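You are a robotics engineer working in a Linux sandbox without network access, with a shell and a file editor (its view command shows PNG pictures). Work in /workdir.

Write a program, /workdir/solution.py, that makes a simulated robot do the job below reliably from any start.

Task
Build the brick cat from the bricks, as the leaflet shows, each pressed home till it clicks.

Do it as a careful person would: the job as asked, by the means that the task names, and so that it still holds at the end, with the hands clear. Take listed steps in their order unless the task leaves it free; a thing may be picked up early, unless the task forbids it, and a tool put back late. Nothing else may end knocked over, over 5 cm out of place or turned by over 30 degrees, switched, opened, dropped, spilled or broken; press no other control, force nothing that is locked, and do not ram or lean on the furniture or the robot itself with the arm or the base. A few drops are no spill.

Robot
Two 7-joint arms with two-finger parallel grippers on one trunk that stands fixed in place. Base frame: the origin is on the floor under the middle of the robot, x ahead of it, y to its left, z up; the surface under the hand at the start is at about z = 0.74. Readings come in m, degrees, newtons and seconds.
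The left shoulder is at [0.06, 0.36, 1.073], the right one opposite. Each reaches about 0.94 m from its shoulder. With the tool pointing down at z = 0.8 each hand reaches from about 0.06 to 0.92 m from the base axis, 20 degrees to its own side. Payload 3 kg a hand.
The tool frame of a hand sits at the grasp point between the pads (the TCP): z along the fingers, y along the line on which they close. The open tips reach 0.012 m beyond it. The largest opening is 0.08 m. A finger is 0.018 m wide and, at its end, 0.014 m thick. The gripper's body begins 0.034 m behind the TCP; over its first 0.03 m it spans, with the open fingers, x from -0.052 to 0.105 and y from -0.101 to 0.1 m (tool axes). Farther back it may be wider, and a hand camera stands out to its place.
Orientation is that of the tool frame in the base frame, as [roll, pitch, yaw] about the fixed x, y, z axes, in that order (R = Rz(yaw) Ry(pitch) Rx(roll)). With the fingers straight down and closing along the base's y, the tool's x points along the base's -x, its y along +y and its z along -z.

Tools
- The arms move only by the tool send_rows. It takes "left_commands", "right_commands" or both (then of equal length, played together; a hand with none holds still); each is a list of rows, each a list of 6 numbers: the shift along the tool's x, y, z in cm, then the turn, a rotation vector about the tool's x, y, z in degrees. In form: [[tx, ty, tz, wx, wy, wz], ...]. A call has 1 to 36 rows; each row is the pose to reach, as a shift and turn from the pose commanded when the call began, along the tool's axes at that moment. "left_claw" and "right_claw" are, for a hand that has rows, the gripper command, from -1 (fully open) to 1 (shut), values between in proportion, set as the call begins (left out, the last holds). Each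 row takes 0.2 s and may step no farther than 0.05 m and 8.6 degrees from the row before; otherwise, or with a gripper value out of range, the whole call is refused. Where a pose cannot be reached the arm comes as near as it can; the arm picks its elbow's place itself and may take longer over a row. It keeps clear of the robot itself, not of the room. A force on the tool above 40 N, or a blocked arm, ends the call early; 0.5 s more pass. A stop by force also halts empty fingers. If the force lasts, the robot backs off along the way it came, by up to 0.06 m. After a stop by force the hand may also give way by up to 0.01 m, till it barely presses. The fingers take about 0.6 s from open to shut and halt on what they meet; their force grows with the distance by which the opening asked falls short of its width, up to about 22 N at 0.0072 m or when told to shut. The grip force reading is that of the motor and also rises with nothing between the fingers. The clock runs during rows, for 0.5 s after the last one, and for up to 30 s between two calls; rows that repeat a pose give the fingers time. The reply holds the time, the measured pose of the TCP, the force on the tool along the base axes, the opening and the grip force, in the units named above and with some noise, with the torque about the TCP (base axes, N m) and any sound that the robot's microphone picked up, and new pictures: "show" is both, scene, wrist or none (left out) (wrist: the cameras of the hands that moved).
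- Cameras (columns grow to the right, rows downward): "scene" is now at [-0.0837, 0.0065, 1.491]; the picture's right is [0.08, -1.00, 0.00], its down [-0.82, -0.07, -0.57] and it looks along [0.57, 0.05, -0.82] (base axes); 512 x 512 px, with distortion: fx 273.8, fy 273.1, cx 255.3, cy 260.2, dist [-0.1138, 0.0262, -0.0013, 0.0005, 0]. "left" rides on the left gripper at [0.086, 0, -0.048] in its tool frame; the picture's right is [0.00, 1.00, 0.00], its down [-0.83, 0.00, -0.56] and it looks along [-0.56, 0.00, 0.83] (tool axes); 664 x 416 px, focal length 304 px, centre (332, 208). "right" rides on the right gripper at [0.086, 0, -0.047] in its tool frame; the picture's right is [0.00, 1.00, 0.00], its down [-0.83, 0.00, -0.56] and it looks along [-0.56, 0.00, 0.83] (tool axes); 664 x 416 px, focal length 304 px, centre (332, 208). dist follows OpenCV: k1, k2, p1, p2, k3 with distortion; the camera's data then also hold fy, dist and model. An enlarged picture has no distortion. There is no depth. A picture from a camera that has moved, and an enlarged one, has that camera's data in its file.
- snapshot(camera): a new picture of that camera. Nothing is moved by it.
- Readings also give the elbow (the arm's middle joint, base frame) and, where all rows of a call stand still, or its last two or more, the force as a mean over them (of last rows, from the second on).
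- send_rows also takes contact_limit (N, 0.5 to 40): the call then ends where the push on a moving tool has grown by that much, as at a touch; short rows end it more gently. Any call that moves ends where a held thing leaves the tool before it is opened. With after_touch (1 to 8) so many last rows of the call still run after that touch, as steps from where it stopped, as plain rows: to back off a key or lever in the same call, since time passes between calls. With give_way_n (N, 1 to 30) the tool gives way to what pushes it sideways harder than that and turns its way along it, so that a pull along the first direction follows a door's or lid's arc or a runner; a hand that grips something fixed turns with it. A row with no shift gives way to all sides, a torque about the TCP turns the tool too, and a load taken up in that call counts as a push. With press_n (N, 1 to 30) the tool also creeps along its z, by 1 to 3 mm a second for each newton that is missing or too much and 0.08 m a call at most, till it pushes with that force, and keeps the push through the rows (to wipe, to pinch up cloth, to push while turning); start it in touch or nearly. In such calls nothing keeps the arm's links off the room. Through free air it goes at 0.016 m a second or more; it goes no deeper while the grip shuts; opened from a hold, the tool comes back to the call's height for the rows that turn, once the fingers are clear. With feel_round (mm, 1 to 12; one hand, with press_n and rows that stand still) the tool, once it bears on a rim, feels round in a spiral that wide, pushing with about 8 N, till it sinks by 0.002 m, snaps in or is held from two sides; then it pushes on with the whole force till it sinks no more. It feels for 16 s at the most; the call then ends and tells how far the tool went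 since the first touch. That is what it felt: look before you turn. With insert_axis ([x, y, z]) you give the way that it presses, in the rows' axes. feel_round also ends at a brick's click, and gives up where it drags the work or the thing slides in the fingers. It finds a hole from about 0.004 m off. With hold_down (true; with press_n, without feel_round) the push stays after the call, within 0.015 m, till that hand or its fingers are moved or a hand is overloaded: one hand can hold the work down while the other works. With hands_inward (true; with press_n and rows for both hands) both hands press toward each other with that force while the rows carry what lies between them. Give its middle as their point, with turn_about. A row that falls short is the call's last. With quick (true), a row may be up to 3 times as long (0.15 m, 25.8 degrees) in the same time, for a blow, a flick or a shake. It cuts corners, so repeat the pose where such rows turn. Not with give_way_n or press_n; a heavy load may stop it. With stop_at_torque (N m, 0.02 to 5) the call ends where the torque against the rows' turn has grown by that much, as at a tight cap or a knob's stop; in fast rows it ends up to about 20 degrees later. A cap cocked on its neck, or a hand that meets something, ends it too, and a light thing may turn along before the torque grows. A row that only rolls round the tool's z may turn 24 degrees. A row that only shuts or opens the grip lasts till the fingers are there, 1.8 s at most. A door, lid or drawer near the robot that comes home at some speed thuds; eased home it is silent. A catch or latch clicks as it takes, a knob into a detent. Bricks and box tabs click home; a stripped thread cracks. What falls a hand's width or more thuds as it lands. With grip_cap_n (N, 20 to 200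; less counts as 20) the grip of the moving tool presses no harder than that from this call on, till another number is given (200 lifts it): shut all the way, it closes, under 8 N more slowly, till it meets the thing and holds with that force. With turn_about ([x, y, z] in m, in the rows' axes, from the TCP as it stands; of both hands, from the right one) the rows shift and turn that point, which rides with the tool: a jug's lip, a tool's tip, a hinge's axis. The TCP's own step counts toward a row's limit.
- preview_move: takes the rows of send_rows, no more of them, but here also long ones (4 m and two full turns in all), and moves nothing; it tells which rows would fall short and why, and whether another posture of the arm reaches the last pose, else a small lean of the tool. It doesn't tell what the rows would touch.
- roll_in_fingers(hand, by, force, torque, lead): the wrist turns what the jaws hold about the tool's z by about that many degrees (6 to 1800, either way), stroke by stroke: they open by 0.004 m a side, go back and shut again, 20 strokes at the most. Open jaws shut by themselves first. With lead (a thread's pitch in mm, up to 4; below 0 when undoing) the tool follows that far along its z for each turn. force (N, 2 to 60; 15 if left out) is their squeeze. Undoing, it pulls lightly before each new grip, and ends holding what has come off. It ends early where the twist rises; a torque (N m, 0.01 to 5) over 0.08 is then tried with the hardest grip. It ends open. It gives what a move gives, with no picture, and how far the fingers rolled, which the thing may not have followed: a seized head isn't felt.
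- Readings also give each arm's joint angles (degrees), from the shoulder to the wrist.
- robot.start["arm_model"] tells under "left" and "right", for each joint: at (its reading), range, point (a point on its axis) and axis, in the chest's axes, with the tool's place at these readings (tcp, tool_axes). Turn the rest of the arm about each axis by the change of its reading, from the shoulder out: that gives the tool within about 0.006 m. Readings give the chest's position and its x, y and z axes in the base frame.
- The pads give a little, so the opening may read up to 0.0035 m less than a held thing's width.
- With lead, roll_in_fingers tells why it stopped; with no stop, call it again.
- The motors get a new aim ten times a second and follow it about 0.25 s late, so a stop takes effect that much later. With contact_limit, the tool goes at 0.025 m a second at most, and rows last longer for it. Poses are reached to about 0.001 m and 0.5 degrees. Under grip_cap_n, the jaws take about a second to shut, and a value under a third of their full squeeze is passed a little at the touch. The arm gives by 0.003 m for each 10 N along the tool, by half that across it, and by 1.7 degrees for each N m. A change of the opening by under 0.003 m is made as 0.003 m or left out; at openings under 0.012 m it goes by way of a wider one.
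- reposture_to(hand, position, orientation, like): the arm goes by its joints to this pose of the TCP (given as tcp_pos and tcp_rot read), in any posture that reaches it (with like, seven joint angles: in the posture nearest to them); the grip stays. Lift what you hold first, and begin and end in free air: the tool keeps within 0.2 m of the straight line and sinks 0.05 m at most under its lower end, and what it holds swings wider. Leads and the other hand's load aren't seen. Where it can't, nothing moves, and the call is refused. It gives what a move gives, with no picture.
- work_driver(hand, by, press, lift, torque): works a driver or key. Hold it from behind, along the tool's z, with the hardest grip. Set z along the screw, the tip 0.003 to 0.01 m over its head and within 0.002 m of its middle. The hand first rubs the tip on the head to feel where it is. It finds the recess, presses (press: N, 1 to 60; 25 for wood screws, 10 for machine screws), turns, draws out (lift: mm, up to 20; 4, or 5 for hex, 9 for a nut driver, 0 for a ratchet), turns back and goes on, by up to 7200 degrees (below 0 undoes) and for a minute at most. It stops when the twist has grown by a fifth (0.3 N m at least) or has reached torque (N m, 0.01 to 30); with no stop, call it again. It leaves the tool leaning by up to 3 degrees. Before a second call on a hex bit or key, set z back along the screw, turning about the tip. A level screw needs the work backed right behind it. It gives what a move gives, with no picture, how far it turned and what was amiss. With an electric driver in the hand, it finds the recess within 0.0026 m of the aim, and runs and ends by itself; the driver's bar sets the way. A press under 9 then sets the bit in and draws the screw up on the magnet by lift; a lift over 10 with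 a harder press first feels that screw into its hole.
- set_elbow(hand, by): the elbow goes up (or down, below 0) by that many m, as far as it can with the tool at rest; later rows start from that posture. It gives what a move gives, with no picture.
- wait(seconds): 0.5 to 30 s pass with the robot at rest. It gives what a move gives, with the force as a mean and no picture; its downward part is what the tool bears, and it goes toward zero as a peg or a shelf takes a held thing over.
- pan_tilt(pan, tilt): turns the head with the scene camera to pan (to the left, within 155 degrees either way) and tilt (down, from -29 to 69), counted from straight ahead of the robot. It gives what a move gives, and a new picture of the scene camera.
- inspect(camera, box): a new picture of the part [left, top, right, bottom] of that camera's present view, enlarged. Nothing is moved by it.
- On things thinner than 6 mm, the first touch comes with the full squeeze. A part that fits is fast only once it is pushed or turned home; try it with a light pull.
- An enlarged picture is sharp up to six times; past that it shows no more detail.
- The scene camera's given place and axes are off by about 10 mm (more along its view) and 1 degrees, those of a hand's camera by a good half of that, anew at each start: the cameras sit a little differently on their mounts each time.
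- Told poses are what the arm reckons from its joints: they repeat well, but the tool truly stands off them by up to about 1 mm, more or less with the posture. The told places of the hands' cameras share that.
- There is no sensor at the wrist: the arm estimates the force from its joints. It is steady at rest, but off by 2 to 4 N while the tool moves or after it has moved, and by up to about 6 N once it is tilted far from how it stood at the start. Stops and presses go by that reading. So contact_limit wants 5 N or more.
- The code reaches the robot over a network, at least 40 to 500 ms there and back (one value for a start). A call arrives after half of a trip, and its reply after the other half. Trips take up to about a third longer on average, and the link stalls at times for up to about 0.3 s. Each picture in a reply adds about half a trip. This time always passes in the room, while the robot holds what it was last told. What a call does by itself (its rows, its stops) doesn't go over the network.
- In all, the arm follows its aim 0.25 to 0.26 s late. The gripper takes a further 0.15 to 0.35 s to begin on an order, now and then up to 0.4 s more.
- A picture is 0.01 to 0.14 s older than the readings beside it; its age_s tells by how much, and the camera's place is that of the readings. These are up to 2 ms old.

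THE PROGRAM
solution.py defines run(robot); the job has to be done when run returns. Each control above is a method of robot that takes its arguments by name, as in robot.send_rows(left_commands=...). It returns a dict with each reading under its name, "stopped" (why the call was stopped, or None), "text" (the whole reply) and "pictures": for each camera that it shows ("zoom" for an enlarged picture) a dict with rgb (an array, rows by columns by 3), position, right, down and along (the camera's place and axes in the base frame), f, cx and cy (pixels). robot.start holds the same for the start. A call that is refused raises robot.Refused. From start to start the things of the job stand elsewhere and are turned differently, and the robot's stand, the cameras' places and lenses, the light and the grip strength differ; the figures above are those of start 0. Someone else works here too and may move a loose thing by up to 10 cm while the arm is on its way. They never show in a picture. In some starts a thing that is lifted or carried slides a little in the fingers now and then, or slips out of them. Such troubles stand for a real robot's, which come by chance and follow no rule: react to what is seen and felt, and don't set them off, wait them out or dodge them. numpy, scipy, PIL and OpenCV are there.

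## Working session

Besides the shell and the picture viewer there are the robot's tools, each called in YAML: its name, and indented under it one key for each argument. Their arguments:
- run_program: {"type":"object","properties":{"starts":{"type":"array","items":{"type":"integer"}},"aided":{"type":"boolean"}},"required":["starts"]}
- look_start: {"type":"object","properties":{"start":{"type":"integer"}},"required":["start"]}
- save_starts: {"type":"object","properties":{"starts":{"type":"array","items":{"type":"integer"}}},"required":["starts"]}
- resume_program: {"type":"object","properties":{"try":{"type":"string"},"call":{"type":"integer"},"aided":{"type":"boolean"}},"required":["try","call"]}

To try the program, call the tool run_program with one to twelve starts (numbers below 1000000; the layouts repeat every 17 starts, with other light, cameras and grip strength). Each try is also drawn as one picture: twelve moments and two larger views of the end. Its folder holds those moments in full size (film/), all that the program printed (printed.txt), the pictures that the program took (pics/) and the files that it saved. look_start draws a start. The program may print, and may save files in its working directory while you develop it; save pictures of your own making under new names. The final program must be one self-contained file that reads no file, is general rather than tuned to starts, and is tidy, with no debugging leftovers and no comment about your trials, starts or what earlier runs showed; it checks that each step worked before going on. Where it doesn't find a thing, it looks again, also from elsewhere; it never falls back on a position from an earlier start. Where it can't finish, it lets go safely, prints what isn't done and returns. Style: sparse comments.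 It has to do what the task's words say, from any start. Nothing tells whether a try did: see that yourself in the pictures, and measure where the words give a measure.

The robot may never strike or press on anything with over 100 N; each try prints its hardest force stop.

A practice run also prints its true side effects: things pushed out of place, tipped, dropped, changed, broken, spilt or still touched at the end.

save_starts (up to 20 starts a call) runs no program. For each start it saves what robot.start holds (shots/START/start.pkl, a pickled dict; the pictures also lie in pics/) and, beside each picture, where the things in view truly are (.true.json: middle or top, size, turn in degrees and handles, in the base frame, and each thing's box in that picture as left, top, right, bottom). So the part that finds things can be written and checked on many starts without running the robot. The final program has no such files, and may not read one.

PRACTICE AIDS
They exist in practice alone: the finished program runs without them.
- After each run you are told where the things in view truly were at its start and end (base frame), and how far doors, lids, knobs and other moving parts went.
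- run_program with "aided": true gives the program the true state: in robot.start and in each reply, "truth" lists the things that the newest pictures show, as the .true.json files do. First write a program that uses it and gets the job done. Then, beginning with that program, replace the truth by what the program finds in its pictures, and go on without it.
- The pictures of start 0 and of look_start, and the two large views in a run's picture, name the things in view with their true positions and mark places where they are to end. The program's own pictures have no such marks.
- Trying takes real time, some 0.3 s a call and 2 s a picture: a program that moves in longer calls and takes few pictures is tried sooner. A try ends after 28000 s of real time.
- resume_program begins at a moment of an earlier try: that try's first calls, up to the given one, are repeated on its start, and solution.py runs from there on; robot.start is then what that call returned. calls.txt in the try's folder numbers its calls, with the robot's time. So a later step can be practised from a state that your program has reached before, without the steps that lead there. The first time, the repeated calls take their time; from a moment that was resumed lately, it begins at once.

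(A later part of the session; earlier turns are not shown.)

```bash
cd /workdir; grep -v "refine\|STATE\|find_\|take_stock" runs/013_start5/log.txt | cut -c1-220
```

```text
[16] fit_mount 0s [ 0.64 -3.69  9.64 -0.15  0.1  -0.41] (701.3,-31.9,741.3|-107.7) 1.01
[25] fit_mount 0s [ -3.94   5.14 -11.8   -0.34   0.19  -0.29] (700.3,-31.9,740.9|-107.7) 1.18
[45] survey 86s white 2x2 brick (731.8,161.4,740.9|79.8) 0.93; white 2x2 brick (602.1,70.8,740.9|63.8) 0.93; orange 2x3 brick (851.0,249.3,740.9|84.9) 0.88; white 1x2 brick (562.9,221.2,740.9|97.5) 0.92; brown sloped bri
[52] pick 20s right white 2x2 brick (736.0,-147.7,740.9|15.7) grip [ 0.  0. 20.] [ 0.  -0.  15.7] op 0.0307 held [-0.62  0.   20.03]
[55] watch_held 3s [-0.31  0.02 19.49] [ 0.21 -0.02] yaw 0.27
[55] watch_base 0s (701.2,-31.9,741.8|-107.5) [0.14 0.05]
[58]   servo [-0.12  0.35  0.2   0.22 -0.04  0.3 ]
[59]   servo [ 0.04  0.2   0.5   0.22 -0.04 -0.2 ]
[61] watch_held 2s [-0.35  0.01 19.56] [-0.04  0.25] yaw 0.24
[61] watch_base 0s (701.3,-31.9,741.4|-107.6) [ 0.13 -0.11]
[61]   low-vs-high [ 0.12  0.07  0.36 -0.06 -0.33  0.21]
[62]    {'press_n': 7}  [0.82 0.6  2.6 ] [ 0.12 -0.14 -0.2 ] [1.6 1.3 5. ] 0.0307
[63] send_rows ['heard: click']
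[63]    {'press_n': 14} click [ 0.62  0.5  -0.3 ] [ 0.02 -0.14 -0.2 ] [-2.6 -2.  14.6] 0.0307
[64]    unload [ 0.62  0.5  -0.3 ] [1.9 0.4 5. ]
[65]    unload [-0.18  0.   -0.3 ] [1.8 0.9 2.9]
[76] pick 33s left white 2x2 brick (601.1,71.4,740.9|63.9) grip [ 0.  0. 20.] [   0.     -0.   -206.09] op 0.0307 held [-0.12  0.   19.83]
[79] watch_held 3s [-0.04 -0.15 18.92] [-0.47 -0.47] yaw -0.29
[79] watch_base 0s (700.2,-32.0,741.5|-107.2) [-0.14 -0.06]
[82]   servo [-0.56 -0.07 -0.06  0.21  0.19 -0.36]
[83]   servo [ 0.98  0.5   0.72  0.11 -0.21  0.14]
[84]   servo [-0.49 -0.51 -0.06 -0.19  0.39  0.14]
[85]   servo [-0.07  0.51 -0.27  0.11 -0.21 -0.36]
[86]   servo [-0.    0.38 -0.17  0.11 -0.21  0.14]
[88] watch_held 3s [ 0.11 -0.14 18.82] [-0.02  0.1 ] yaw -0.33
[88] watch_base 0s (700.2,-31.7,741.5|-107.1) [-0.05  0.08]
[88]   low-vs-high [-0.13 -0.28  0.08  0.08 -0.18 -0.02]
[89]    {'press_n': 7}  [ 1.19 -0.27  2.87] [ 0.01 -0.11  0.14] [-3.4 -0.3  7.1] 0.0307
[90] send_rows ['heard: click']
[90]    {'press_n': 14} click [ 0.99 -0.57  0.17] [0.01 0.29 0.14] [-4.1 -0.1 13.8] 0.0307
[91]    unload [ 0.99 -0.57  0.17] [-0.6 -2.6  6.3]
[92]    unload [ 0.59 -0.27  0.17] [-0.6 -2.5  3. ]
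[102] pick 33s right orange 2x6 brick (788.6,-158.3,740.9|89.7) grip [ 0.  0. 15.] [ 0.   -0.   89.66] op 0.0311 held [ 0.53  0.   14.53]
[105] watch_held 3s [ 0.27  0.04 14.66] [ 0.44 -0.02] yaw -0.13
[105] watch_base 0s (701.2,-32.5,741.6|-107.6) [-0.01 -0.03]
[108]   servo [ 0.48 -0.05 -0.03  0.07  0.07  0.07]
[109]   servo [-0.85  0.38  0.06  0.07  0.07  0.07]
[110]   servo [ 0.48 -0.05  0.27  0.07  0.07  0.07]
[111]   servo [0.51 0.05 0.27 0.07 0.07 0.07]
[112]   servo [-0.3  -0.54 -0.63 -0.33 -0.03 -0.23]
[114] watch_held 3s [ 0.32  0.02 14.59] [0.18 0.27] yaw -0.09
[114] watch_base 0s (701.3,-32.4,741.3|-107.7) [-0.19 -0.02]
[114]   low-vs-high [-0.25 -0.11  0.39  0.05  0.23  0.07]
[115]    {'press_n': 7}  [0.8  0.43 3.14] [-0.13 -0.23 -0.33] [ 0.5 -2.   6.9] 0.0311
[116]    {'press_n': 14}  [1.2  0.73 2.84] [-0.13 -0.23 -0.33] [-2.5 -3.8 13.9] 0.0311
[117] send_rows ['heard: click']
[117]    {'press_n': 21} click [ 1.8   1.33 -0.06] [ 0.07 -0.33 -0.32] [-1.  -1.8 18.5] 0.0311
[118]    unload [ 1.6   1.23 -0.06] [3.  1.  6.7]
[119]    unload [ 1.7   1.13 -0.06] [ 1.5 -0.2  4.9]
[120]    unload [ 1.4   0.83 -0.06] [1.8 0.2 2. ]
[129] pick 25s right orange 2x4 brick (591.0,-241.8,740.9|110.9) grip [ 0.  0. 20.] [  0.   -0.  110.9] op 0.0307 held [-0.12  0.   20.03]
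[132] watch_held 3s [-0.29 -0.05 19.73] [-0.14 -0.03] yaw -0.29
[132] watch_base 0s (702.3,-32.1,741.6|-107.2) [ 0.02 -0.  ]
[135]   servo [-0.13 -0.14  0.02  0.07  0.13  0.4 ]
[136]   servo [ 0.62  0.57 -0.18  0.08  0.14 -0.1 ]
[137]   servo [-0.86 -0.12 -0.08 -0.13 -0.26 -0.1 ]
[138]   servo [-0.06 -0.58 -0.08  0.08  0.14 -0.1 ]
[139]   servo [ 0.21  0.27  0.42  0.08  0.14 -0.1 ]
[141] watch_held 3s [-0.26 -0.09 19.71] [-0.14 -0.06] yaw -0.22
[141] watch_base 0s (702.4,-31.9,741.3|-107.3) [ 0.04 -0.05]
[141]   low-vs-high [-0.26  0.05  0.27  0.01 -0.04  0.01]
[142]    {'press_n': 7}  [0.17 0.28 2.98] [ 0.18  0.04 -0.1 ] [ 1.5 -2.2  6.2] 0.0307
[143]    {'press_n': 14}  [0.47 0.48 2.78] [ 0.28  0.04 -0.1 ] [-1.5 -4.  13.5] 0.0307
[144] send_rows ['heard: click']
[144]    {'press_n': 21} click [ 1.17  0.68 -0.22] [ 0.28 -0.06 -0.1 ] [-1.6 -3.1 20.9] 0.0307
[145]    unload [ 0.97  0.68 -0.22] [3.5 0.2 8.2]
[146]    unload [ 0.77  0.58 -0.22] [2.  0.3 3.7]
[147]    unload [-0.23 -0.12 -0.12] [1.8 0.9 3.1]
[157] pick 27s left white 2x2 brick (731.4,161.8,740.9|80.1) grip [ 0.  0. 20.] [ 0.   -0.   80.11] op 0.0307 held [ 0.17  0.   19.93]
[160] watch_held 2s [ 0.35 -0.38 19.09] [-0.3   0.11] yaw -0.01
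[160] watch_base 0s (701.7,-32.6,741.4|-107.0) [0.03 0.02]
[163]   servo [-0.15  0.28 -0.01  0.32 -0.26  0.09]
[164]   servo [ 0.71  0.01  0.08 -0.18 -0.16  0.09]
[165]   servo [-0.67 -0.4  -0.01  0.01  0.34  0.1 ]
[166]   servo [ 0.58 -0.06  0.28 -0.18 -0.16  0.09]
[167]   servo [-0.25  0.31 -0.21  0.31  0.04 -0.21]
[169] watch_held 2s [ 0.45 -0.43 18.99] [-0.04 -0.39] yaw 0.07
[169] watch_base 0s (702.2,-32.4,741.5|-106.9) [-0.38  0.1 ]
[169]   low-vs-high [-0.95 -0.45 -0.21 -0.06  0.51 -0.15]
[170]    {'press_n': 7}  [0.08 0.43 3.31] [ 0.41  0.04 -0.21] [-1.3  1.2  6.8] 0.0307
[171] send_rows ['heard: click']
[171]    {'press_n': 14} click [0.28 0.13 0.41] [ 0.51  0.24 -0.21] [-3.7  1.3 14.5] 0.0307
[172]    unload [0.28 0.13 0.41] [ 0.2 -1.1  6.2]
[173]    unload [0.08 0.33 0.41] [-0.8 -0.2  3.3]
[181] send_rows ["stopped in row 11 (left hand): the force on the tool changed by as much as was asked; the commanded pose now lies on the row's line, as far along as the tool got"]
[184] pick 30s left red 2x2 plate (796.0,281.3,740.9|72.5) grip [ 0.  0. 13.] [  0.    -0.   -17.52] op 0.0307 held [-0.01  0.   12.03]
[187] watch_held 3s [-0.39 -0.23 11.92] [ 0.3 -0.3] yaw -0.44
[187] watch_base 0s (701.2,-31.6,742.2|-106.7) [ 0.25 -0.05]
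[190]   servo [ 0.15 -0.36 -0.07 -0.23  0.11 -0.07]
[191]   servo [ 0.07  0.4  -0.37 -0.23  0.11 -0.07]
[192]   servo [ 0.23  0.56  0.73  0.27 -0.08  0.43]
[193]   servo [-0.29 -0.43 -0.37 -0.23  0.11 -0.07]
[194]   servo [-0.29 -0.43 -0.27  0.27 -0.09 -0.07]
[196] watch_held 3s [-0.29 -0.29 11.87] [0.32 0.37] yaw -0.27
[196] watch_base 0s (701.2,-31.7,741.8|-106.8) [ 0.19 -0.11]
[196]   low-vs-high [-0.16 -0.04  0.33 -0.22 -0.07 -0.14]
[197]    {'press_n': 7}  [ 0.2  -0.65  3.27] [-0.03 -0.39 -0.07] [-1.8  0.3  6.3] 0.0307
[198]    {'press_n': 14}  [ 0.4  -0.75  3.17] [-0.23 -0.49 -0.07] [-2.8  0.5 14.2] 0.0307
[199] send_rows ['heard: click']
[199]    {'press_n': 21} click [ 0.5  -1.15 -1.33] [-0.13 -0.39 -0.07] [-2.4 -0.2 12.1] 0.0307
[200]    unload [ 0.3  -1.05 -1.33] [ 0.2 -1.5  5. ]
[201]    unload [ 0.4  -0.95 -1.33] [-1.3 -1.2  3.5]
[211] pick 26s right brown 1x2 brick (590.0,-83.9,740.9|84.2) grip [ 0.  0. 20.] [ 0.   -0.   -5.79] op 0.0307 held [ 0.15  0.   19.63]
[214] watch_held 3s [ 0.25 -0.03 19.13] [-0.02 -0.36] yaw -0.23
[214] watch_base 0s (704.3,-32.6,741.6|-106.7) [-0.1   0.17]
[217]   servo [ 0.38  0.25 -0.41  0.09  0.37 -0.17]
[218]   servo [ 0.15 -0.83  0.69 -0.01 -0.13 -0.17]
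[219]   servo [-0.57  0.23 -0.22 -0.02 -0.13  0.33]
[220]   servo [ 0.33 -0.26 -0.51 -0.01 -0.13 -0.17]
[221]   servo [ 0.36 -0.16 -0.21  0.09  0.37 -0.17]
[223] watch_held 2s [ 0.24 -0.02 19.14] [-0.49  0.2 ] yaw -0.23
[223] watch_base 0s (704.6,-32.4,741.6|-106.8) [0.05 0.09]
[223]   low-vs-high [-0.04 -0.17 -0.14  0.03 -0.18  0.04]
[224]    {'press_n': 7}  [0.35 0.21 4.11] [ 0.19  0.27 -0.17] [ 1.1 -1.1  6.2] 0.0307
[225]    {'press_n': 14}  [0.55 0.41 4.01] [ 0.09  0.17 -0.27] [-1.4 -2.7 13.3] 0.0307
[226]    {'press_n': 21}  [1.25 1.01 4.01] [ 0.19 -0.13 -0.17] [-2.  -1.6 20.6] 0.0307
[227] send_rows ['heard: click', 'stopped in row 4 (right hand): the force on the tool passed its limit at 40 N (the readings are from after the stop); the commanded pose is now the measured one']
[227]    {'press_n': 30} click [ 1.45  0.91 -0.59] [ 0.09 -0.13 -0.07] [0.3 0.4 2.3] 0.0307
[237] pick 34s left orange 2x3 brick (850.0,249.3,740.9|84.9) grip [ 0.  8. 20.] [   0.     -0.   -185.11] op 0.0466 held [ 7.86  0.   20.21]
[240] watch_held 3s [ 7.93 -0.23 19.77] [ 0.06 -0.16] yaw -0.15
[240] watch_base 0s (704.5,-31.9,741.6|-106.8) [-0.04 -0.08]
[243]   servo [ 0.23 -0.12  0.13  0.02  0.05 -0.17]
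[244]   servo [-0.88  0.01 -0.17  0.02  0.05  0.33]
[245]   servo [ 0.27  0.7  -0.07  0.02  0.05 -0.17]
[246]   servo [ 0.11 -0.19 -0.07  0.02  0.05 -0.17]
[248] watch_held 3s [ 8.28 -0.33 19.68] [-0.08 -0.58] yaw 0.01
[248] watch_base 0s (704.7,-32.0,741.5|-106.9) [-0.25 -0.09]
[248]   low-vs-high [-0.19 -0.15  0.02 -0.29 -0.36 -0.11]
[249]    {'press_n': 7}  [ 1.46 -0.35  2.57] [-0.08 -0.05  0.13] [-1.4  0.   6.4] 0.0466
[250] send_rows ['heard: click']
[250]    {'press_n': 14} click [ 1.56 -0.45  0.07] [-0.08  0.15  0.13] [-2.7  0.9 14.5] 0.0466
[251]    unload [ 1.56 -0.35  0.07] [ 0.4 -1.5  6.2]
[252]    unload [ 0.96 -0.35 -0.03] [ 1.3 -0.6  3.6]
[253]    unload [ 0.76 -0.45  0.07] [ 0.4 -0.9  1.7]
[262] pick 26s left white 1x2 brick (562.8,220.7,740.9|96.6) grip [ 0.  0. 20.] [  0.    -0.   -83.41] op 0.0147 held [-0.16  0.   21.13]
[265] watch_held 3s [ 0.6  -0.29 20.42] [-0.07  0.55] yaw -0.42
[265] watch_base 0s (705.0,-32.8,741.6|-107.2) [0.09 0.2 ]
[268]   servo [-0.42  0.47 -0.03 -0.15  0.18  0.01]
[269]   servo [-0.11 -0.89  0.07 -0.15  0.18  0.01]
[270]   servo [ 0.38  0.32  0.08  0.35 -0.02  0.  ]
[271]   servo [ 0.44  0.2   0.08 -0.35 -0.32  0.  ]
[272]   servo [-0.59 -0.42 -0.83 -0.15  0.18  0.11]
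[274] watch_held 3s [ 0.97 -0.41 20.18] [0.28 0.49] yaw -0.02
[274] watch_base 0s (705.3,-32.7,741.8|-107.3) [0.28 0.27]
[274]   low-vs-high [-0.86 -0.   -0.01 -0.22 -0.03 -0.28]
[275]    {'press_n': 7}  [ 0.54 -0.68  0.83] [-0.15  0.08  0.01] [-1.2 -0.7  5. ] 0.0147
[276] send_rows ['heard: click']
[276]    {'press_n': 14} click [ 1.04 -0.78 -0.07] [-0.05  0.18  0.01] [-3.8  1.5 14.9] 0.0147
[277]    unload [ 0.84 -0.78  0.03] [-0.4 -0.5  5.1]
[278]    unload [ 0.24 -0.68 -0.07] [-1.6 -1.1  2.1]
[287] pick 27s left orange 2x4 brick (726.4,288.7,740.9|88.2) grip [ 0.  0. 15.] [   0.    -0.  -181.8] op 0.063 held [-0.35  0.   14.52]
[290] watch_held 3s [-0.26 -0.33 13.91] [-0.02 -0.17] yaw 0.16
[290] watch_base 0s (704.8,-32.6,741.8|-107.6) [0.08 0.01]
[293]   servo [ 0.21 -0.31 -0.7   0.1  -0.44  0.1 ]
[294]   servo [ 0.18 -0.41  0.49 -0.1   0.26  0.11]
[295]   servo [ 0.2   0.32 -0.4  -0.1   0.26  0.11]
[296]   servo [-0.05 -0.13  0.7   0.1  -0.44  0.1 ]
[297]   servo [-0.01 -0.34 -0.5  -0.2   0.27 -0.39]
[299] watch_held 3s [-0.15 -0.34 13.89] [ 0.4  -0.29] yaw 0.14
[299] watch_base 0s (704.4,-32.4,742.0|-107.7) [0.1  0.05]
[299]   low-vs-high [-0.02 -0.4  -0.16  0.03 -0.13  0.15]
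[300]    {'press_n': 7}  [ 0.47 -0.61  2.6 ] [-0.2   0.17 -0.39] [-2.5  2.4  8.6] 0.063
[301]    {'press_n': 14}  [ 0.47 -0.71 -0.2 ] [-0.5   0.17 -0.39] [-1.6  1.4 11.9] 0.063
[302] send_rows ['heard: click']
[302]    {'press_n': 21} click [ 0.57 -0.81 -0.3 ] [-0.3   0.27 -0.39] [-4.6  3.7 21.9] 0.063
[303]    unload [ 0.47 -0.71 -0.3 ] [-0.1  0.3  8.9]
[304]    unload [ 0.47 -0.71 -0.3 ] [-0.9 -0.5  4.9]
[305]    unload [ 0.47 -0.01 -0.2 ] [-1.1  1.   1.8]
[314] send_rows ["stopped in row 9 (right hand): the force on the tool changed by as much as was asked; the commanded pose now lies on the row's line, as far along as the tool got"]
[317] pick 30s right pink tile (579.3,-173.2,740.9|95.2) grip [ 0.  4. 13.] [ 0.   -0.    5.24] op 0.0311 held [-3.71  0.   12.94]
[320] watch_held 3s [-3.86 -0.05 15.39] [-0.94 -0.15] yaw -0.19
[320] watch_base 0s (705.7,-32.3,741.3|-107.1) [-0.02  0.15]
[323]   servo [ 0.3  -0.41 -0.58  0.17 -0.12 -0.11]
[324]   servo [-0.57  0.08  0.54 -0.03 -0.02  0.19]
[325]   servo [ 0.26 -0.28  0.52 -0.03  0.08  0.19]
[326]   servo [ 0.31 -0.41 -0.48 -0.04 -0.02 -0.31]
[327]   servo [-0.24  0.81  0.63 -0.03 -0.02  0.19]
[329] watch_held 3s [-3.84  0.07 15.35] [0.09 0.22] yaw -0.31
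[329] watch_base 0s (706.0,-32.1,741.1|-107.2) [-0.08  0.16]
[329]   low-vs-high [-0.36 -0.23  0.24  0.08  0.13  0.2 ]
[330] send_rows ['heard: click']
[330]    {'press_n': 7} click [ 0.4   0.68 -0.23] [-0.03 -0.02  0.19] [-1.3 -0.9  6.1] 0.0311
[331]    unload [-0.4   0.78 -0.23] [1.7 0.3 2. ]
[341] pick 27s left brown sloped brick (650.9,124.1,740.9|83.9) grip [-5.  0. 20.] [  0.    -0.   -96.09] op 0.0147 held [ 5.18  0.   20.43]
[344] watch_held 3s [ 5.25 -0.24 20.21] [-0.5   0.64] yaw -0.41
[344] watch_base 0s (704.6,-32.2,741.8|-107.4) [0.15 0.19]
[347]   servo [-0.35  0.69  0.34  0.06  0.15 -0.  ]
[348]   servo [-0.    0.16 -0.07 -0.15 -0.35 -0.1 ]
[349]   servo [ 0.45 -0.4  -0.27  0.05  0.15 -0.1 ]
[350]   servo [-0.54  0.12  0.04  0.06  0.15  0.4 ]
[351]   servo [ 0.63 -0.15 -0.08 -0.15 -0.35 -0.1 ]
[353] watch_held 3s [ 6.01 -0.16 19.74] [0.62 0.52] yaw -0.66
[353] watch_base 0s (704.5,-32.3,741.4|-107.3) [-0.04  0.21]
[353]   low-vs-high [-1.06  0.12  0.78  0.35  0.19  0.18]
[354]    {'press_n': 7}  [ 0.95 -0.55  3.27] [ 0.35 -0.15 -0.1 ] [1.4 0.6 6.6] 0.0147
[355]    {'press_n': 14}  [ 1.95 -1.05  2.97] [ 0.55 -0.05 -0.1 ] [ 0.9  1.8 13.7] 0.0147
[356] send_rows ['heard: pop, pop']
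[356]    {'press_n': 21}  [ 3.05 -1.45  2.67] [ 0.95 -0.05 -0.1 ] [ 1.8  1.  20.6] 0.0147
[357] send_rows ['heard: pop, pop']
[357]    {'press_n': 30}  [ 4.45 -0.95 -4.63] [ 0.86 -0.15 -0.  ] [ 2.4  0.7 26.4] 0.0149
[358] send_rows ['the left tool went since the first touch: [-0.0001, -0.0012, 0.0009]', 'heard: click, pop', 'stopped in row 6 (left hand): it sank and bears again, or is held from two sides; the commanded pose is now t
[358]    {'press_n': 30, 'feel_round': 3} click [ 4.15 -2.35 -3.63] [ 2.77 -3.14  0.47] [-0.1  1.1  2.3] 0.0147
[359] send_rows ['heard: click']
[367] pick 23s left brown sloped brick (790.6,186.1,740.9|75.0) grip [-5.  0. 20.] [   0.     -0.   -104.96] op 0.0147 held [ 6.03  0.   20.01]
[370] watch_held 2s [ 5.85 -0.3  19.64] [-0.19  0.25] yaw -0.44
[370] watch_base 0s (702.3,-31.9,741.9|-109.1) [-0.18 -0.09]
[373] send_rows ['heard: click, pop']
[373]   servo [ 0.16  0.06 -0.85  0.17  0.12  0.05]
[375] watch_held 4s [ 5.71 -0.26 19.72] [-0.2  -0.27] yaw -0.38
[375] watch_base 0s (702.6,-31.8,740.7|-108.6) [-0.51  0.15]
[375]   low-vs-high [-0.77 -0.81  0.91 -0.12  0.55 -0.54]
[376]    {'press_n': 7}  [-0.72  0.27  5.65] [0.17 0.12 0.15] [-2.1  0.5  5.6] 0.0147
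[377] send_rows ['heard: click']
[377]    {'press_n': 14} click [ 0.38 -1.13  3.25] [ 0.07  0.12 -0.25] [-2.9  0.7 14.1] 0.0147
[378]    unload [ 0.18 -1.03  3.15] [ 0.  -1.2  5.9]
[379]    unload [-0.02 -0.23  3.25] [ 0.6 -1.7  3.4]
[381] real 1262s cpu 96s
```

```bash
cd /workdir; cat src/a_head.py src/b_parts.py src/e_arm.py src/f_plan.py
```

```text
"""Builds the brick cat of the leaflet with two arms and their hand cameras."""
import functools
import itertools
from dataclasses import dataclass

import cv2
import numpy as np
from scipy.optimize import least_squares
from scipy.spatial import ConvexHull
from scipy.spatial.transform import Rotation

MM = 1e-3
UP = np.array([0.0, 0.0, 1.0])
SIDE = {"left": 1, "right": -1}


# ---------------------------------------------------------------- frames

def rotation(vector):
    """Rotation matrix of a rotation vector in degrees."""
    return cv2.Rodrigues(np.radians(np.asarray(vector, float)))[0]


def turn_of(matrix):
    return Rotation.from_matrix(matrix[:3, :3]).as_rotvec(degrees=True)


def frame(place=(0, 0, 0), axes=np.eye(3)):
    out = np.eye(4)
    out[:3, :3], out[:3, 3] = axes, place
    return out


def flat(x, y, z, yaw=0.0):
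    return frame((x, y, z), rotation((0, 0, yaw)))


def nudge(step):
    """Frame of a shift in mm and a turn in degrees."""
    return frame(np.asarray(step[:3]) * MM, rotation(step[3:]))


def inverse(pose):
    return frame(-pose[:3, :3].T @ pose[:3, 3], pose[:3, :3].T)


def apply(pose, points):
    return np.asarray(points) @ pose[:3, :3].T + pose[:3, 3]


def shifted(pose, by):
    return frame(pose[:3, 3] + by, pose[:3, :3])


def yaw_of(pose):
    return float(np.degrees(np.arctan2(pose[1, 0], pose[0, 0])))


def wrap(angle, period=360.0):
    return (angle + period / 2) % period - period / 2


def norm(vector):
    return float(np.linalg.norm(vector))


def tool_axes(heading, lean=0.0):
    """Fingers down, the camera looking toward the heading; a lean swings the tips that way."""
    return rotation((0, 0, heading)) @ rotation((0, -lean, 0)) @ np.diag([-1.0, 1.0, -1.0])


# ---------------------------------------------------------------- parts and leaflet

PITCH, BRICK, PLATE = 16 * MM, 19.2 * MM, 6.4 * MM
PLAY = 0.2 * MM
STUD_HEIGHT, STUD_RADIUS, STUD_BORE = 4.2 * MM, 4.6 * MM, 2.95 * MM
SLOPE_LIP = 3.4 * MM


class Solid:
    """A convex body, given by its corners."""

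    def __init__(self, corners):
        self.corners = np.array(corners, float)
        planes = ConvexHull(self.corners).equations
        self.planes = planes[np.unique(planes.round(5) + 0.0, axis=0, return_index=True)[1]]

    def distance(self, points):
        """At most the distance of each point from the body; below zero inside it."""
        return (points @ self.planes[:, :3].T + self.planes[:, 3]).max(axis=-1)

    def hides(self, points, eye, margin=-0.2 * MM):
        height = points @ self.planes[:, :3].T + self.planes[:, 3] - margin
        rate = (eye - points) @ self.planes[:, :3].T
        crossing = -height / np.where(np.abs(rate) < 1e-12, 1e-12, rate)
        enter = np.where(rate < -1e-12, crossing, 0).max(axis=1)
        leave = np.where(rate >= -1e-12, crossing, 1).min(axis=1)
        return enter < leave

    def edges(self):
        on = np.abs(self.corners @ self.planes[:, :3].T + self.planes[:, 3]) < 1e-6
        return [(self.corners[i], self.corners[j])
                for i, j in itertools.combinations(range(len(on)), 2) if (on[i] & on[j]).sum() >= 2]


def box(xs, ys, zs):
    return Solid(list(itertools.product(xs, ys, zs)))


def along_edges(edges, spacing):
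    """Points on straight edges, with the edges' directions."""
    points, ways = [], []
    for a, b in edges:
        count = max(2, round(norm(b - a) / spacing))
        points.append(a + np.outer((np.arange(count) + 0.5) / count, b - a))
        ways.append(np.tile((b - a) / norm(b - a), (count, 1)))
    return np.vstack(points), np.vstack(ways)


class Shape:
    """A kind of part. Its frame lies in the middle of its underside, x along its length."""

    def __init__(self, name, colour, length, width, height, studs=True, sloped=False):
        self.name, self.colour, self.height, self.sloped = name, colour, height, sloped
        self.size = np.array([length * PITCH - 2 * PLAY, width * PITCH - 2 * PLAY, height])
        self.period = 360 if sloped else 90 if length == width else 180
        x, y = self.size[:2] / 2
        top = [(-x, height), (0, height), (x, SLOPE_LIP)] if sloped else [(-x, height), (x, height)]
        self.solid = Solid([(a, b, c) for a, c in top + [(-x, 0), (x, 0)] for b in (-y, y)])
        cells = itertools.product(np.arange(1 if sloped else length) - (length - 1) / 2,
                                  np.arange(width) - (width - 1) / 2)
        self.studs = PITCH * np.array(list(cells) if studs else []).reshape(-1, 2)
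        self.top = height + STUD_HEIGHT * studs
        self.hull = Solid(np.vstack([self.solid.corners] + [
            box(a + STUD_RADIUS * np.array([-1, 1]), b + STUD_RADIUS * np.array([-1, 1]), [height, self.top]).corners
            for a, b in self.studs]))
        self.points, self.ways = self._outline()
        self.skin = np.vstack([self.solid.corners, self.points[::2]])
        self.inner = np.array(list(itertools.product(*(np.arange(-a + 4 * MM, a, 7.8 * MM) for a in (x, y)), [3 * MM])))

    def _outline(self):
        points, ways = map(lambda a: [a], along_edges(self.solid.edges(), 1.6 * MM))
        for radius, count in ((STUD_RADIUS, 16), (STUD_BORE, 14)):
            angle = (np.arange(count) + 0.5) * 2 * np.pi / count
            out = np.c_[np.cos(angle), np.sin(angle), np.zeros(count)]
            for stud in self.studs:
                points.append(np.r_[stud, self.top] + radius * out)
                ways.append(np.cross(UP, out))
        return np.vstack(points), np.vstack(ways)

    def hides(self, points, eye):
        hidden = self.solid.hides(points, eye)
        if len(self.studs):
            ray = eye - points
            rise = np.where(np.abs(ray[:, 2]) < 1e-9, 1e-9, ray[:, 2])
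            ends = (np.array([[self.height], [self.top - 0.1 * MM]]) - points[:, 2]) / rise
            first, last = np.clip(np.sort(ends, axis=0), 0, 1)[:, :, None]
            offset = self.studs - points[:, None, :2]
            level = ray[:, None, :2]
            nearest = np.clip((offset * level).sum(2) / ((level ** 2).sum(2) + 1e-12), first, last)
            miss = np.linalg.norm(offset - nearest[:, :, None] * level, axis=2)
            hidden |= ((miss < STUD_RADIUS + 0.3 * MM) & (last > first)).any(axis=1)
        return hidden


BASE = Shape("green base plate", "green", 8, 4, PLATE)
WHITE_2X2 = Shape("white 2x2 brick", "white", 2, 2, BRICK)
WHITE_1X2 = Shape("white 1x2 brick", "white", 2, 1, BRICK)
ORANGE_2X6 = Shape("orange 2x6 brick", "orange", 6, 2, BRICK)
ORANGE_2X4 = Shape("orange 2x4 brick", "orange", 4, 2, BRICK)
ORANGE_2X3 = Shape("orange 2x3 brick", "orange", 3, 2, BRICK)
RED_PLATE = Shape("red 2x2 plate", "red", 2, 2, PLATE)
BROWN_1X2 = Shape("brown 1x2 brick", "brown", 2, 1, BRICK)
BROWN_SLOPE = Shape("brown sloped brick", "brown", 2, 1, BRICK, sloped=True)
PINK_TILE = Shape("pink tile", "pink", 2, 1, PLATE, studs=False)

LOOSE_SHAPES = [WHITE_2X2, WHITE_1X2, ORANGE_2X6, ORANGE_2X4, ORANGE_2X3, RED_PLATE, BROWN_1X2, BROWN_SLOPE, PINK_TILE]

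# The leaflet's steps: studs toward the nose and sideways from the plate's middle, height in plates, turn.
CAT = [(shape, flat(ahead * PITCH, aside * PITCH, level * PLATE, turn)) for shape, ahead, aside, level, turn in (
    (WHITE_2X2, 2, 0, 1, 0), (WHITE_2X2, -2, 0, 1, 0),
    (ORANGE_2X6, 0, 0, 4, 0),
    (ORANGE_2X4, -1, 0, 7, 0), (WHITE_2X2, 2, 0, 7, 0),
    (RED_PLATE, 2, 0, 10, 0),
    (BROWN_1X2, -2.5, 0, 10, 90),
    (ORANGE_2X3, 2.5, 0, 11, 0), (WHITE_1X2, -2.5, 0, 13, 90),
    (ORANGE_2X4, 2, 0, 14, 90),
    (PINK_TILE, 3.5, 0, 14, 90),
    (BROWN_SLOPE, 2, 1.5, 17, 0), (BROWN_SLOPE, 2, -1.5, 17, 0))]

LEAFLET_WIDTH, LEAFLET_DEPTH, LEAFLET_HEIGHT = 0.42, 0.193, 0.265


class Leaflet:
    """The folded card. Its printed face leans back from y = 0 and shows a grid of pictures."""

    def __init__(self):
        half, ridge = LEAFLET_WIDTH / 2, np.array([0, LEAFLET_DEPTH / 2, LEAFLET_HEIGHT])
        self.hull = Solid([(x, y, z) for x in (-half, half) for _, y, z in (0 * ridge, ridge, (0, LEAFLET_DEPTH, 0))])
        self.hides = self.hull.hides

        def at(across, up):
            return np.array([across * half, 0, 0]) + up * ridge
        lines = [(at(a, 0), at(a, 1)) for a in (-1, 1)] + [(at(-1, u), at(1, u)) for u in (0, 1)]
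        lines += [(at(a, 0.03), at(a, 0.89)) for a in (-0.48, 0, 0.48)]
        lines += [(at(-0.96, u), at(0.96, u)) for u in (0.03, 0.325, 0.61, 0.895)]
        self.points, self.ways = along_edges(lines, 6 * MM)
        self.skin = np.array([at(a, u) for a in np.linspace(-1, 1, 61) for u in np.linspace(0, 1, 41)])
        self.skin[:, 1] -= 5 * MM


LEAFLET = Leaflet()

TIP = 12 * MM


HAND = [Solid([(x * side, y, z) for side in (-1, 1) for y in (-0.102, 0.102) for x, z in ((0.025, -0.034), (0.033, -0.1))]),
        box((-0.052, 0), (-0.02, 0.02), (-0.1, -0.036)),
        box((0, 0.105), (-0.024, 0.024), (-0.1, -0.034)),
        box((-0.07, 0.07), (-0.102, 0.102), (-0.3, -0.1))]


@functools.cache
def _finger_solids(opening, grow):
    solids = []
    for side in (-1, 1):
        def level(z, half, inner, outer):
            return [(x * (half + grow) * MM, side * (opening / 2 + y) * MM, z * MM)
                    for x in (-1, 1) for y in (inner, outer + grow)]
        solids.append(Solid(level(TIP / MM + grow, 9, 0, 14) + level(-7, 9, 0, 17)))
        solids.append(Solid(level(-6, 9.5, 4, 18) + level(-34, 11, 6, 30)))
    return solids


def finger_solids(opening, grow=0.0):
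    """Pads and shanks of both fingers in the tool frame, grown on all but their gripping side."""
    return _finger_solids(round(opening / MM), grow / MM)


# ---------------------------------------------------------------- arms

class Trouble(Exception):
    """A step went otherwise than planned."""


ARM_SPAN, WRIST_OFFSET, WRIST_LENGTH, WRIST_TURN = 0.712, 0.088, 0.207, 156
FULL_OPENING = 0.08


class Arm:
    def __init__(self, robot, name):
        self.robot, self.name, self.side = robot, name, SIDE[name]
        self.shoulder = np.array(robot.start["chest position"]) + (0.06, 0.36 * self.side, 0)
        self.home = frame((0.46, 0.36 * self.side, 0.98), tool_axes(0))
        self.read(robot.start)
        self.mount = inverse(self.tool) @ told_camera(robot.snapshot(camera=name)["pictures"][name])
        self.held, self.width = None, 0.0

    def read(self, reply):
        axes = Rotation.from_euler("xyz", reply[f"{self.name}_tcp_rot"], degrees=True).as_matrix()
        self.tool = frame(reply[f"{self.name}_tcp_pos"], axes)
        self.opening = reply[f"{self.name}_opening"]
        self.force = np.array(reply[f"{self.name}_wrist_force"])
        return reply

    def bearing(self, place):
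        return np.degrees(np.arctan2(*(place - self.shoulder)[1::-1]))

    def coordinates(self, pose):
        """Place, tilt and heading, the heading counted so that the wrist never winds past its stop."""
        axis = np.cross(-UP, pose[:3, 2])
        tilt = axis * np.degrees(np.arctan2(norm(axis), -pose[2, 2])) / max(norm(axis), 1e-12)
        middle = self.bearing(pose[:3, 3]) - 45 * self.side
        heading = yaw_of(rotation(-tilt) @ pose[:3, :3] @ tool_axes(0))
        return np.r_[pose[:3, 3], tilt[:2], middle + wrap(heading - middle)]

    def between(self, start, end, step=0.04, turn=8.0):
        a, b = self.coordinates(start), self.coordinates(end)
        count = max(1, int(np.ceil(max(norm((b - a)[:3]) / step, norm((b - a)[3:]) / turn))))
        return [frame(c[:3], rotation((c[3], c[4], 0)) @ tool_axes(c[5])) for c in np.linspace(a, b, count + 1)[1:]]

    def slack(self, pose):
        """How much farther the arm could stretch at this pose; below zero if the pose is out of reach."""
        if abs(self.coordinates(pose)[5] - self.bearing(pose[:3, 3]) + 45 * self.side) > WRIST_TURN:
            return -1.0
        shoulder = apply(inverse(pose), self.shoulder)
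        return ARM_SPAN - np.hypot(norm(shoulder[:2]) - WRIST_OFFSET, shoulder[2] + WRIST_LENGTH)

    def send(self, rows, opening=None, **options):
        if opening is not None:
            options[f"{self.name}_claw"] = float(np.clip(1 - 2 * opening / FULL_OPENING, -1, 1))
        rows = [[float(value) for value in row] for row in rows]
        return self.read(self.robot.send_rows(**{f"{self.name}_commands": rows}, **options))

    def move(self, *way, step=0.04, hold=1, **options):
        """Goes through the poses in straight legs. Returns whether it was not stopped."""
        poses = [pose for leg in itertools.pairwise((self.tool, *way)) for pose in self.between(*leg, step)]
        for first in range(0, len(poses), 32):
            steps = inverse(self.tool) @ np.array(poses[first:first + 32])
            rows = [np.r_[100 * pose[:3, 3], turn_of(pose)] for pose in steps]
            if self.send(rows + rows[-1:] * hold, **options)["stopped"]:
                return False
        return True

    def go(self, *way, **options):
        if not self.move(*way, **options) or norm((self.tool - way[-1])[:3, 3]) > 6 * MM:
            raise Trouble(f"the {self.name} hand was held up on its way")

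    def set_opening(self, opening):
        self.send(np.zeros((3, 6)), opening)

    def look(self):
        picture = self.robot.snapshot(camera=self.name)["pictures"][self.name]
        return View(picture, self.tool, self.mount, self.opening)

    def zoom(self, view, points):
        """An enlarged picture of the part of the present view that shows these points."""
        pixels = np.clip(view.project(points), 0, view.size)
        low, high = pixels.min(axis=0), pixels.max(axis=0)
        half = view.size * np.clip(((high - low) / view.size).max(), 0.17, 1) / 2
        middle = np.clip((low + high) / 2, half, view.size - half)
        reply = self.robot.inspect(camera=self.name, box=[round(edge) for edge in np.r_[middle - half, middle + half]])
        return View(reply["pictures"]["zoom"], self.tool, self.mount, self.opening)

    def facing(self, point, heading, lean, distance):
        """The tool pose that has the point in the middle of the picture."""
        axes = tool_axes(heading, lean)
        return frame(point - axes @ apply(self.mount, (0, 0, distance)), axes)


# ---------------------------------------------------------------- planning grips

GAPE, RELEASE = 10 * MM, 6 * MM


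class Room:
    """What stands on the table, as points for a hand to keep clear of. Things are (shape, pose)."""

    def __init__(self, table, things):
        self.table = table
        self.points = np.vstack([np.zeros((0, 3))] + [apply(at, shape.skin) for shape, at in things])

    def near(self, pose, radius):
        return apply(inverse(pose), self.points[((self.points[:, :2] - pose[:2, 3]) ** 2).sum(axis=1) < radius ** 2])

    def clearance(self, tool, opening, load=None):
        """The gap round the fingers and their load; the hand's body is given 5 mm more."""
        points = self.near(tool, 0.2)
        body = min(min(solid.distance(points).min(initial=1), apply(tool, solid.corners)[:, 2].min() - self.table)
                   for solid in HAND)
        points = points[np.abs(points).max(axis=1) < 0.08]
        gaps = [solid.distance(points).min(initial=1) for solid in finger_solids(opening)]
        if load:
            gaps.append(load.shape.hull.distance(apply(inverse(load.pose), points)).min(initial=1))
        return min(body - 5 * MM, *gaps)

    def gap(self, shape, pose):
        return shape.hull.distance(self.near(pose, 0.13)).min(initial=1)


@dataclass(eq=False)
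class Grip:
    """The tool's pose in a part's frame before the fingers close, and once the part has turned to fit them."""
    tool: np.ndarray
    closed: np.ndarray
    width: float
    opening: float
    cost: float


def make_grip(shape, heading, offset, tips, pitch=0, roll=0, twist=0):
    along, across = shape.size[:2][::-1 if heading % 180 else 1]
    opening = across + GAPE if not twist else (across + GAPE + 0.018 * np.sin(np.radians(abs(twist)))) / np.cos(np.radians(twist))
    axes = tool_axes(twist, pitch) @ rotation((roll, 0, 0))
    lowest = min((solid.corners @ axes[2]).min() for solid in finger_solids(min(opening, FULL_OPENING)))
    place = (offset - 5 * MM * np.cos(np.radians(heading)) * shape.sloped, 0, tips - lowest)
    tool, closed = (flat(0, 0, 0, heading) @ frame(place, each) for each in (axes, tool_axes(0, pitch)))
    pads = apply(tool, [(0, side * across / 2, TIP) for side in (-1, 1)])[:, 2].max()
    if opening <= FULL_OPENING and abs(place[0]) <= along / 2 - 3 * MM - abs(twist) * 0.3 * MM and pads < 0.8 * shape.height:
        cost = abs(offset) / (4 * MM) + tips / (5 * MM) + across / 0.05 + 0.3 * abs(pitch) + 0.8 * abs(roll) + 0.3 * abs(twist)
        return Grip(tool, closed, across, opening, cost)


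@functools.cache
def grips(shape, slanted=False):
    """The ways to hold a part, best first. Slanted ones reach farther but only serve to shift it."""
    headings = (0, 180) if shape.sloped else (0, 90, 180, 270)
    tips = (1 * MM,) if shape.height < BRICK else (3 * MM,) if slanted else (3 * MM, 8 * MM)
    offsets = MM * (spread_of((48, 6 if shape.size[0] < 0.05 else 12)) if slanted else spread_of((8, 4)))[:, 0]
    slants = [(0, -8, 8, -15, 15, -22, -28), (0, -7, 7, -13, 13), (0, -20, 20, -42, 42)] * slanted
    made = (make_grip(shape, *choice) for choice in itertools.product(headings, offsets, tips, *slants))
    return sorted(filter(None, made), key=lambda grip: grip.cost)


def strain(arm, room, tool, opening):
    """How awkward a pose is for the arm: infinite if it is out of reach or the hand would touch something."""
    slack = arm.slack(tool)
    if slack < 0 or (gap := room.clearance(tool, opening)) < 1.2 * MM:
        return np.inf
    off_side = max(0, -arm.side * tool[1, 3]) / 0.05
    return 4 * max(0, 1 - slack / 0.025) + 6 * max(0, 1 - gap / (5 * MM)) + off_side


@dataclass(eq=False)
class Plan:
    cost: float
    arm: Arm
    grip: Grip
    goal: np.ndarray


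def plan_move(arms, piece, goals, room, slanted=False):
    """The best hand, grip and goal for taking a piece to one of the goals; or None."""
    best = Plan(np.inf, None, None, None)
    for grip, arm in itertools.product(grips(piece.shape, slanted), arms):
        if grip.cost >= best.cost:
            break
        pick = piece.pose @ grip.tool
        cost = grip.cost + strain(arm, room, pick, grip.opening)
        for goal in goals if cost < best.cost else ():
            put = goal @ grip.closed
            swing = abs(arm.coordinates(put)[5] - arm.coordinates(pick)[5]) / 120
            total = cost + swing + strain(arm, room, put, grip.width + RELEASE)
            if total < best.cost:
                best = Plan(total, arm, grip, goal)
    return best if best.arm else None


def turns_of(shape, pose):
    return [pose @ flat(0, 0, 0, turn) for turn in range(0, 360, shape.period)]
```

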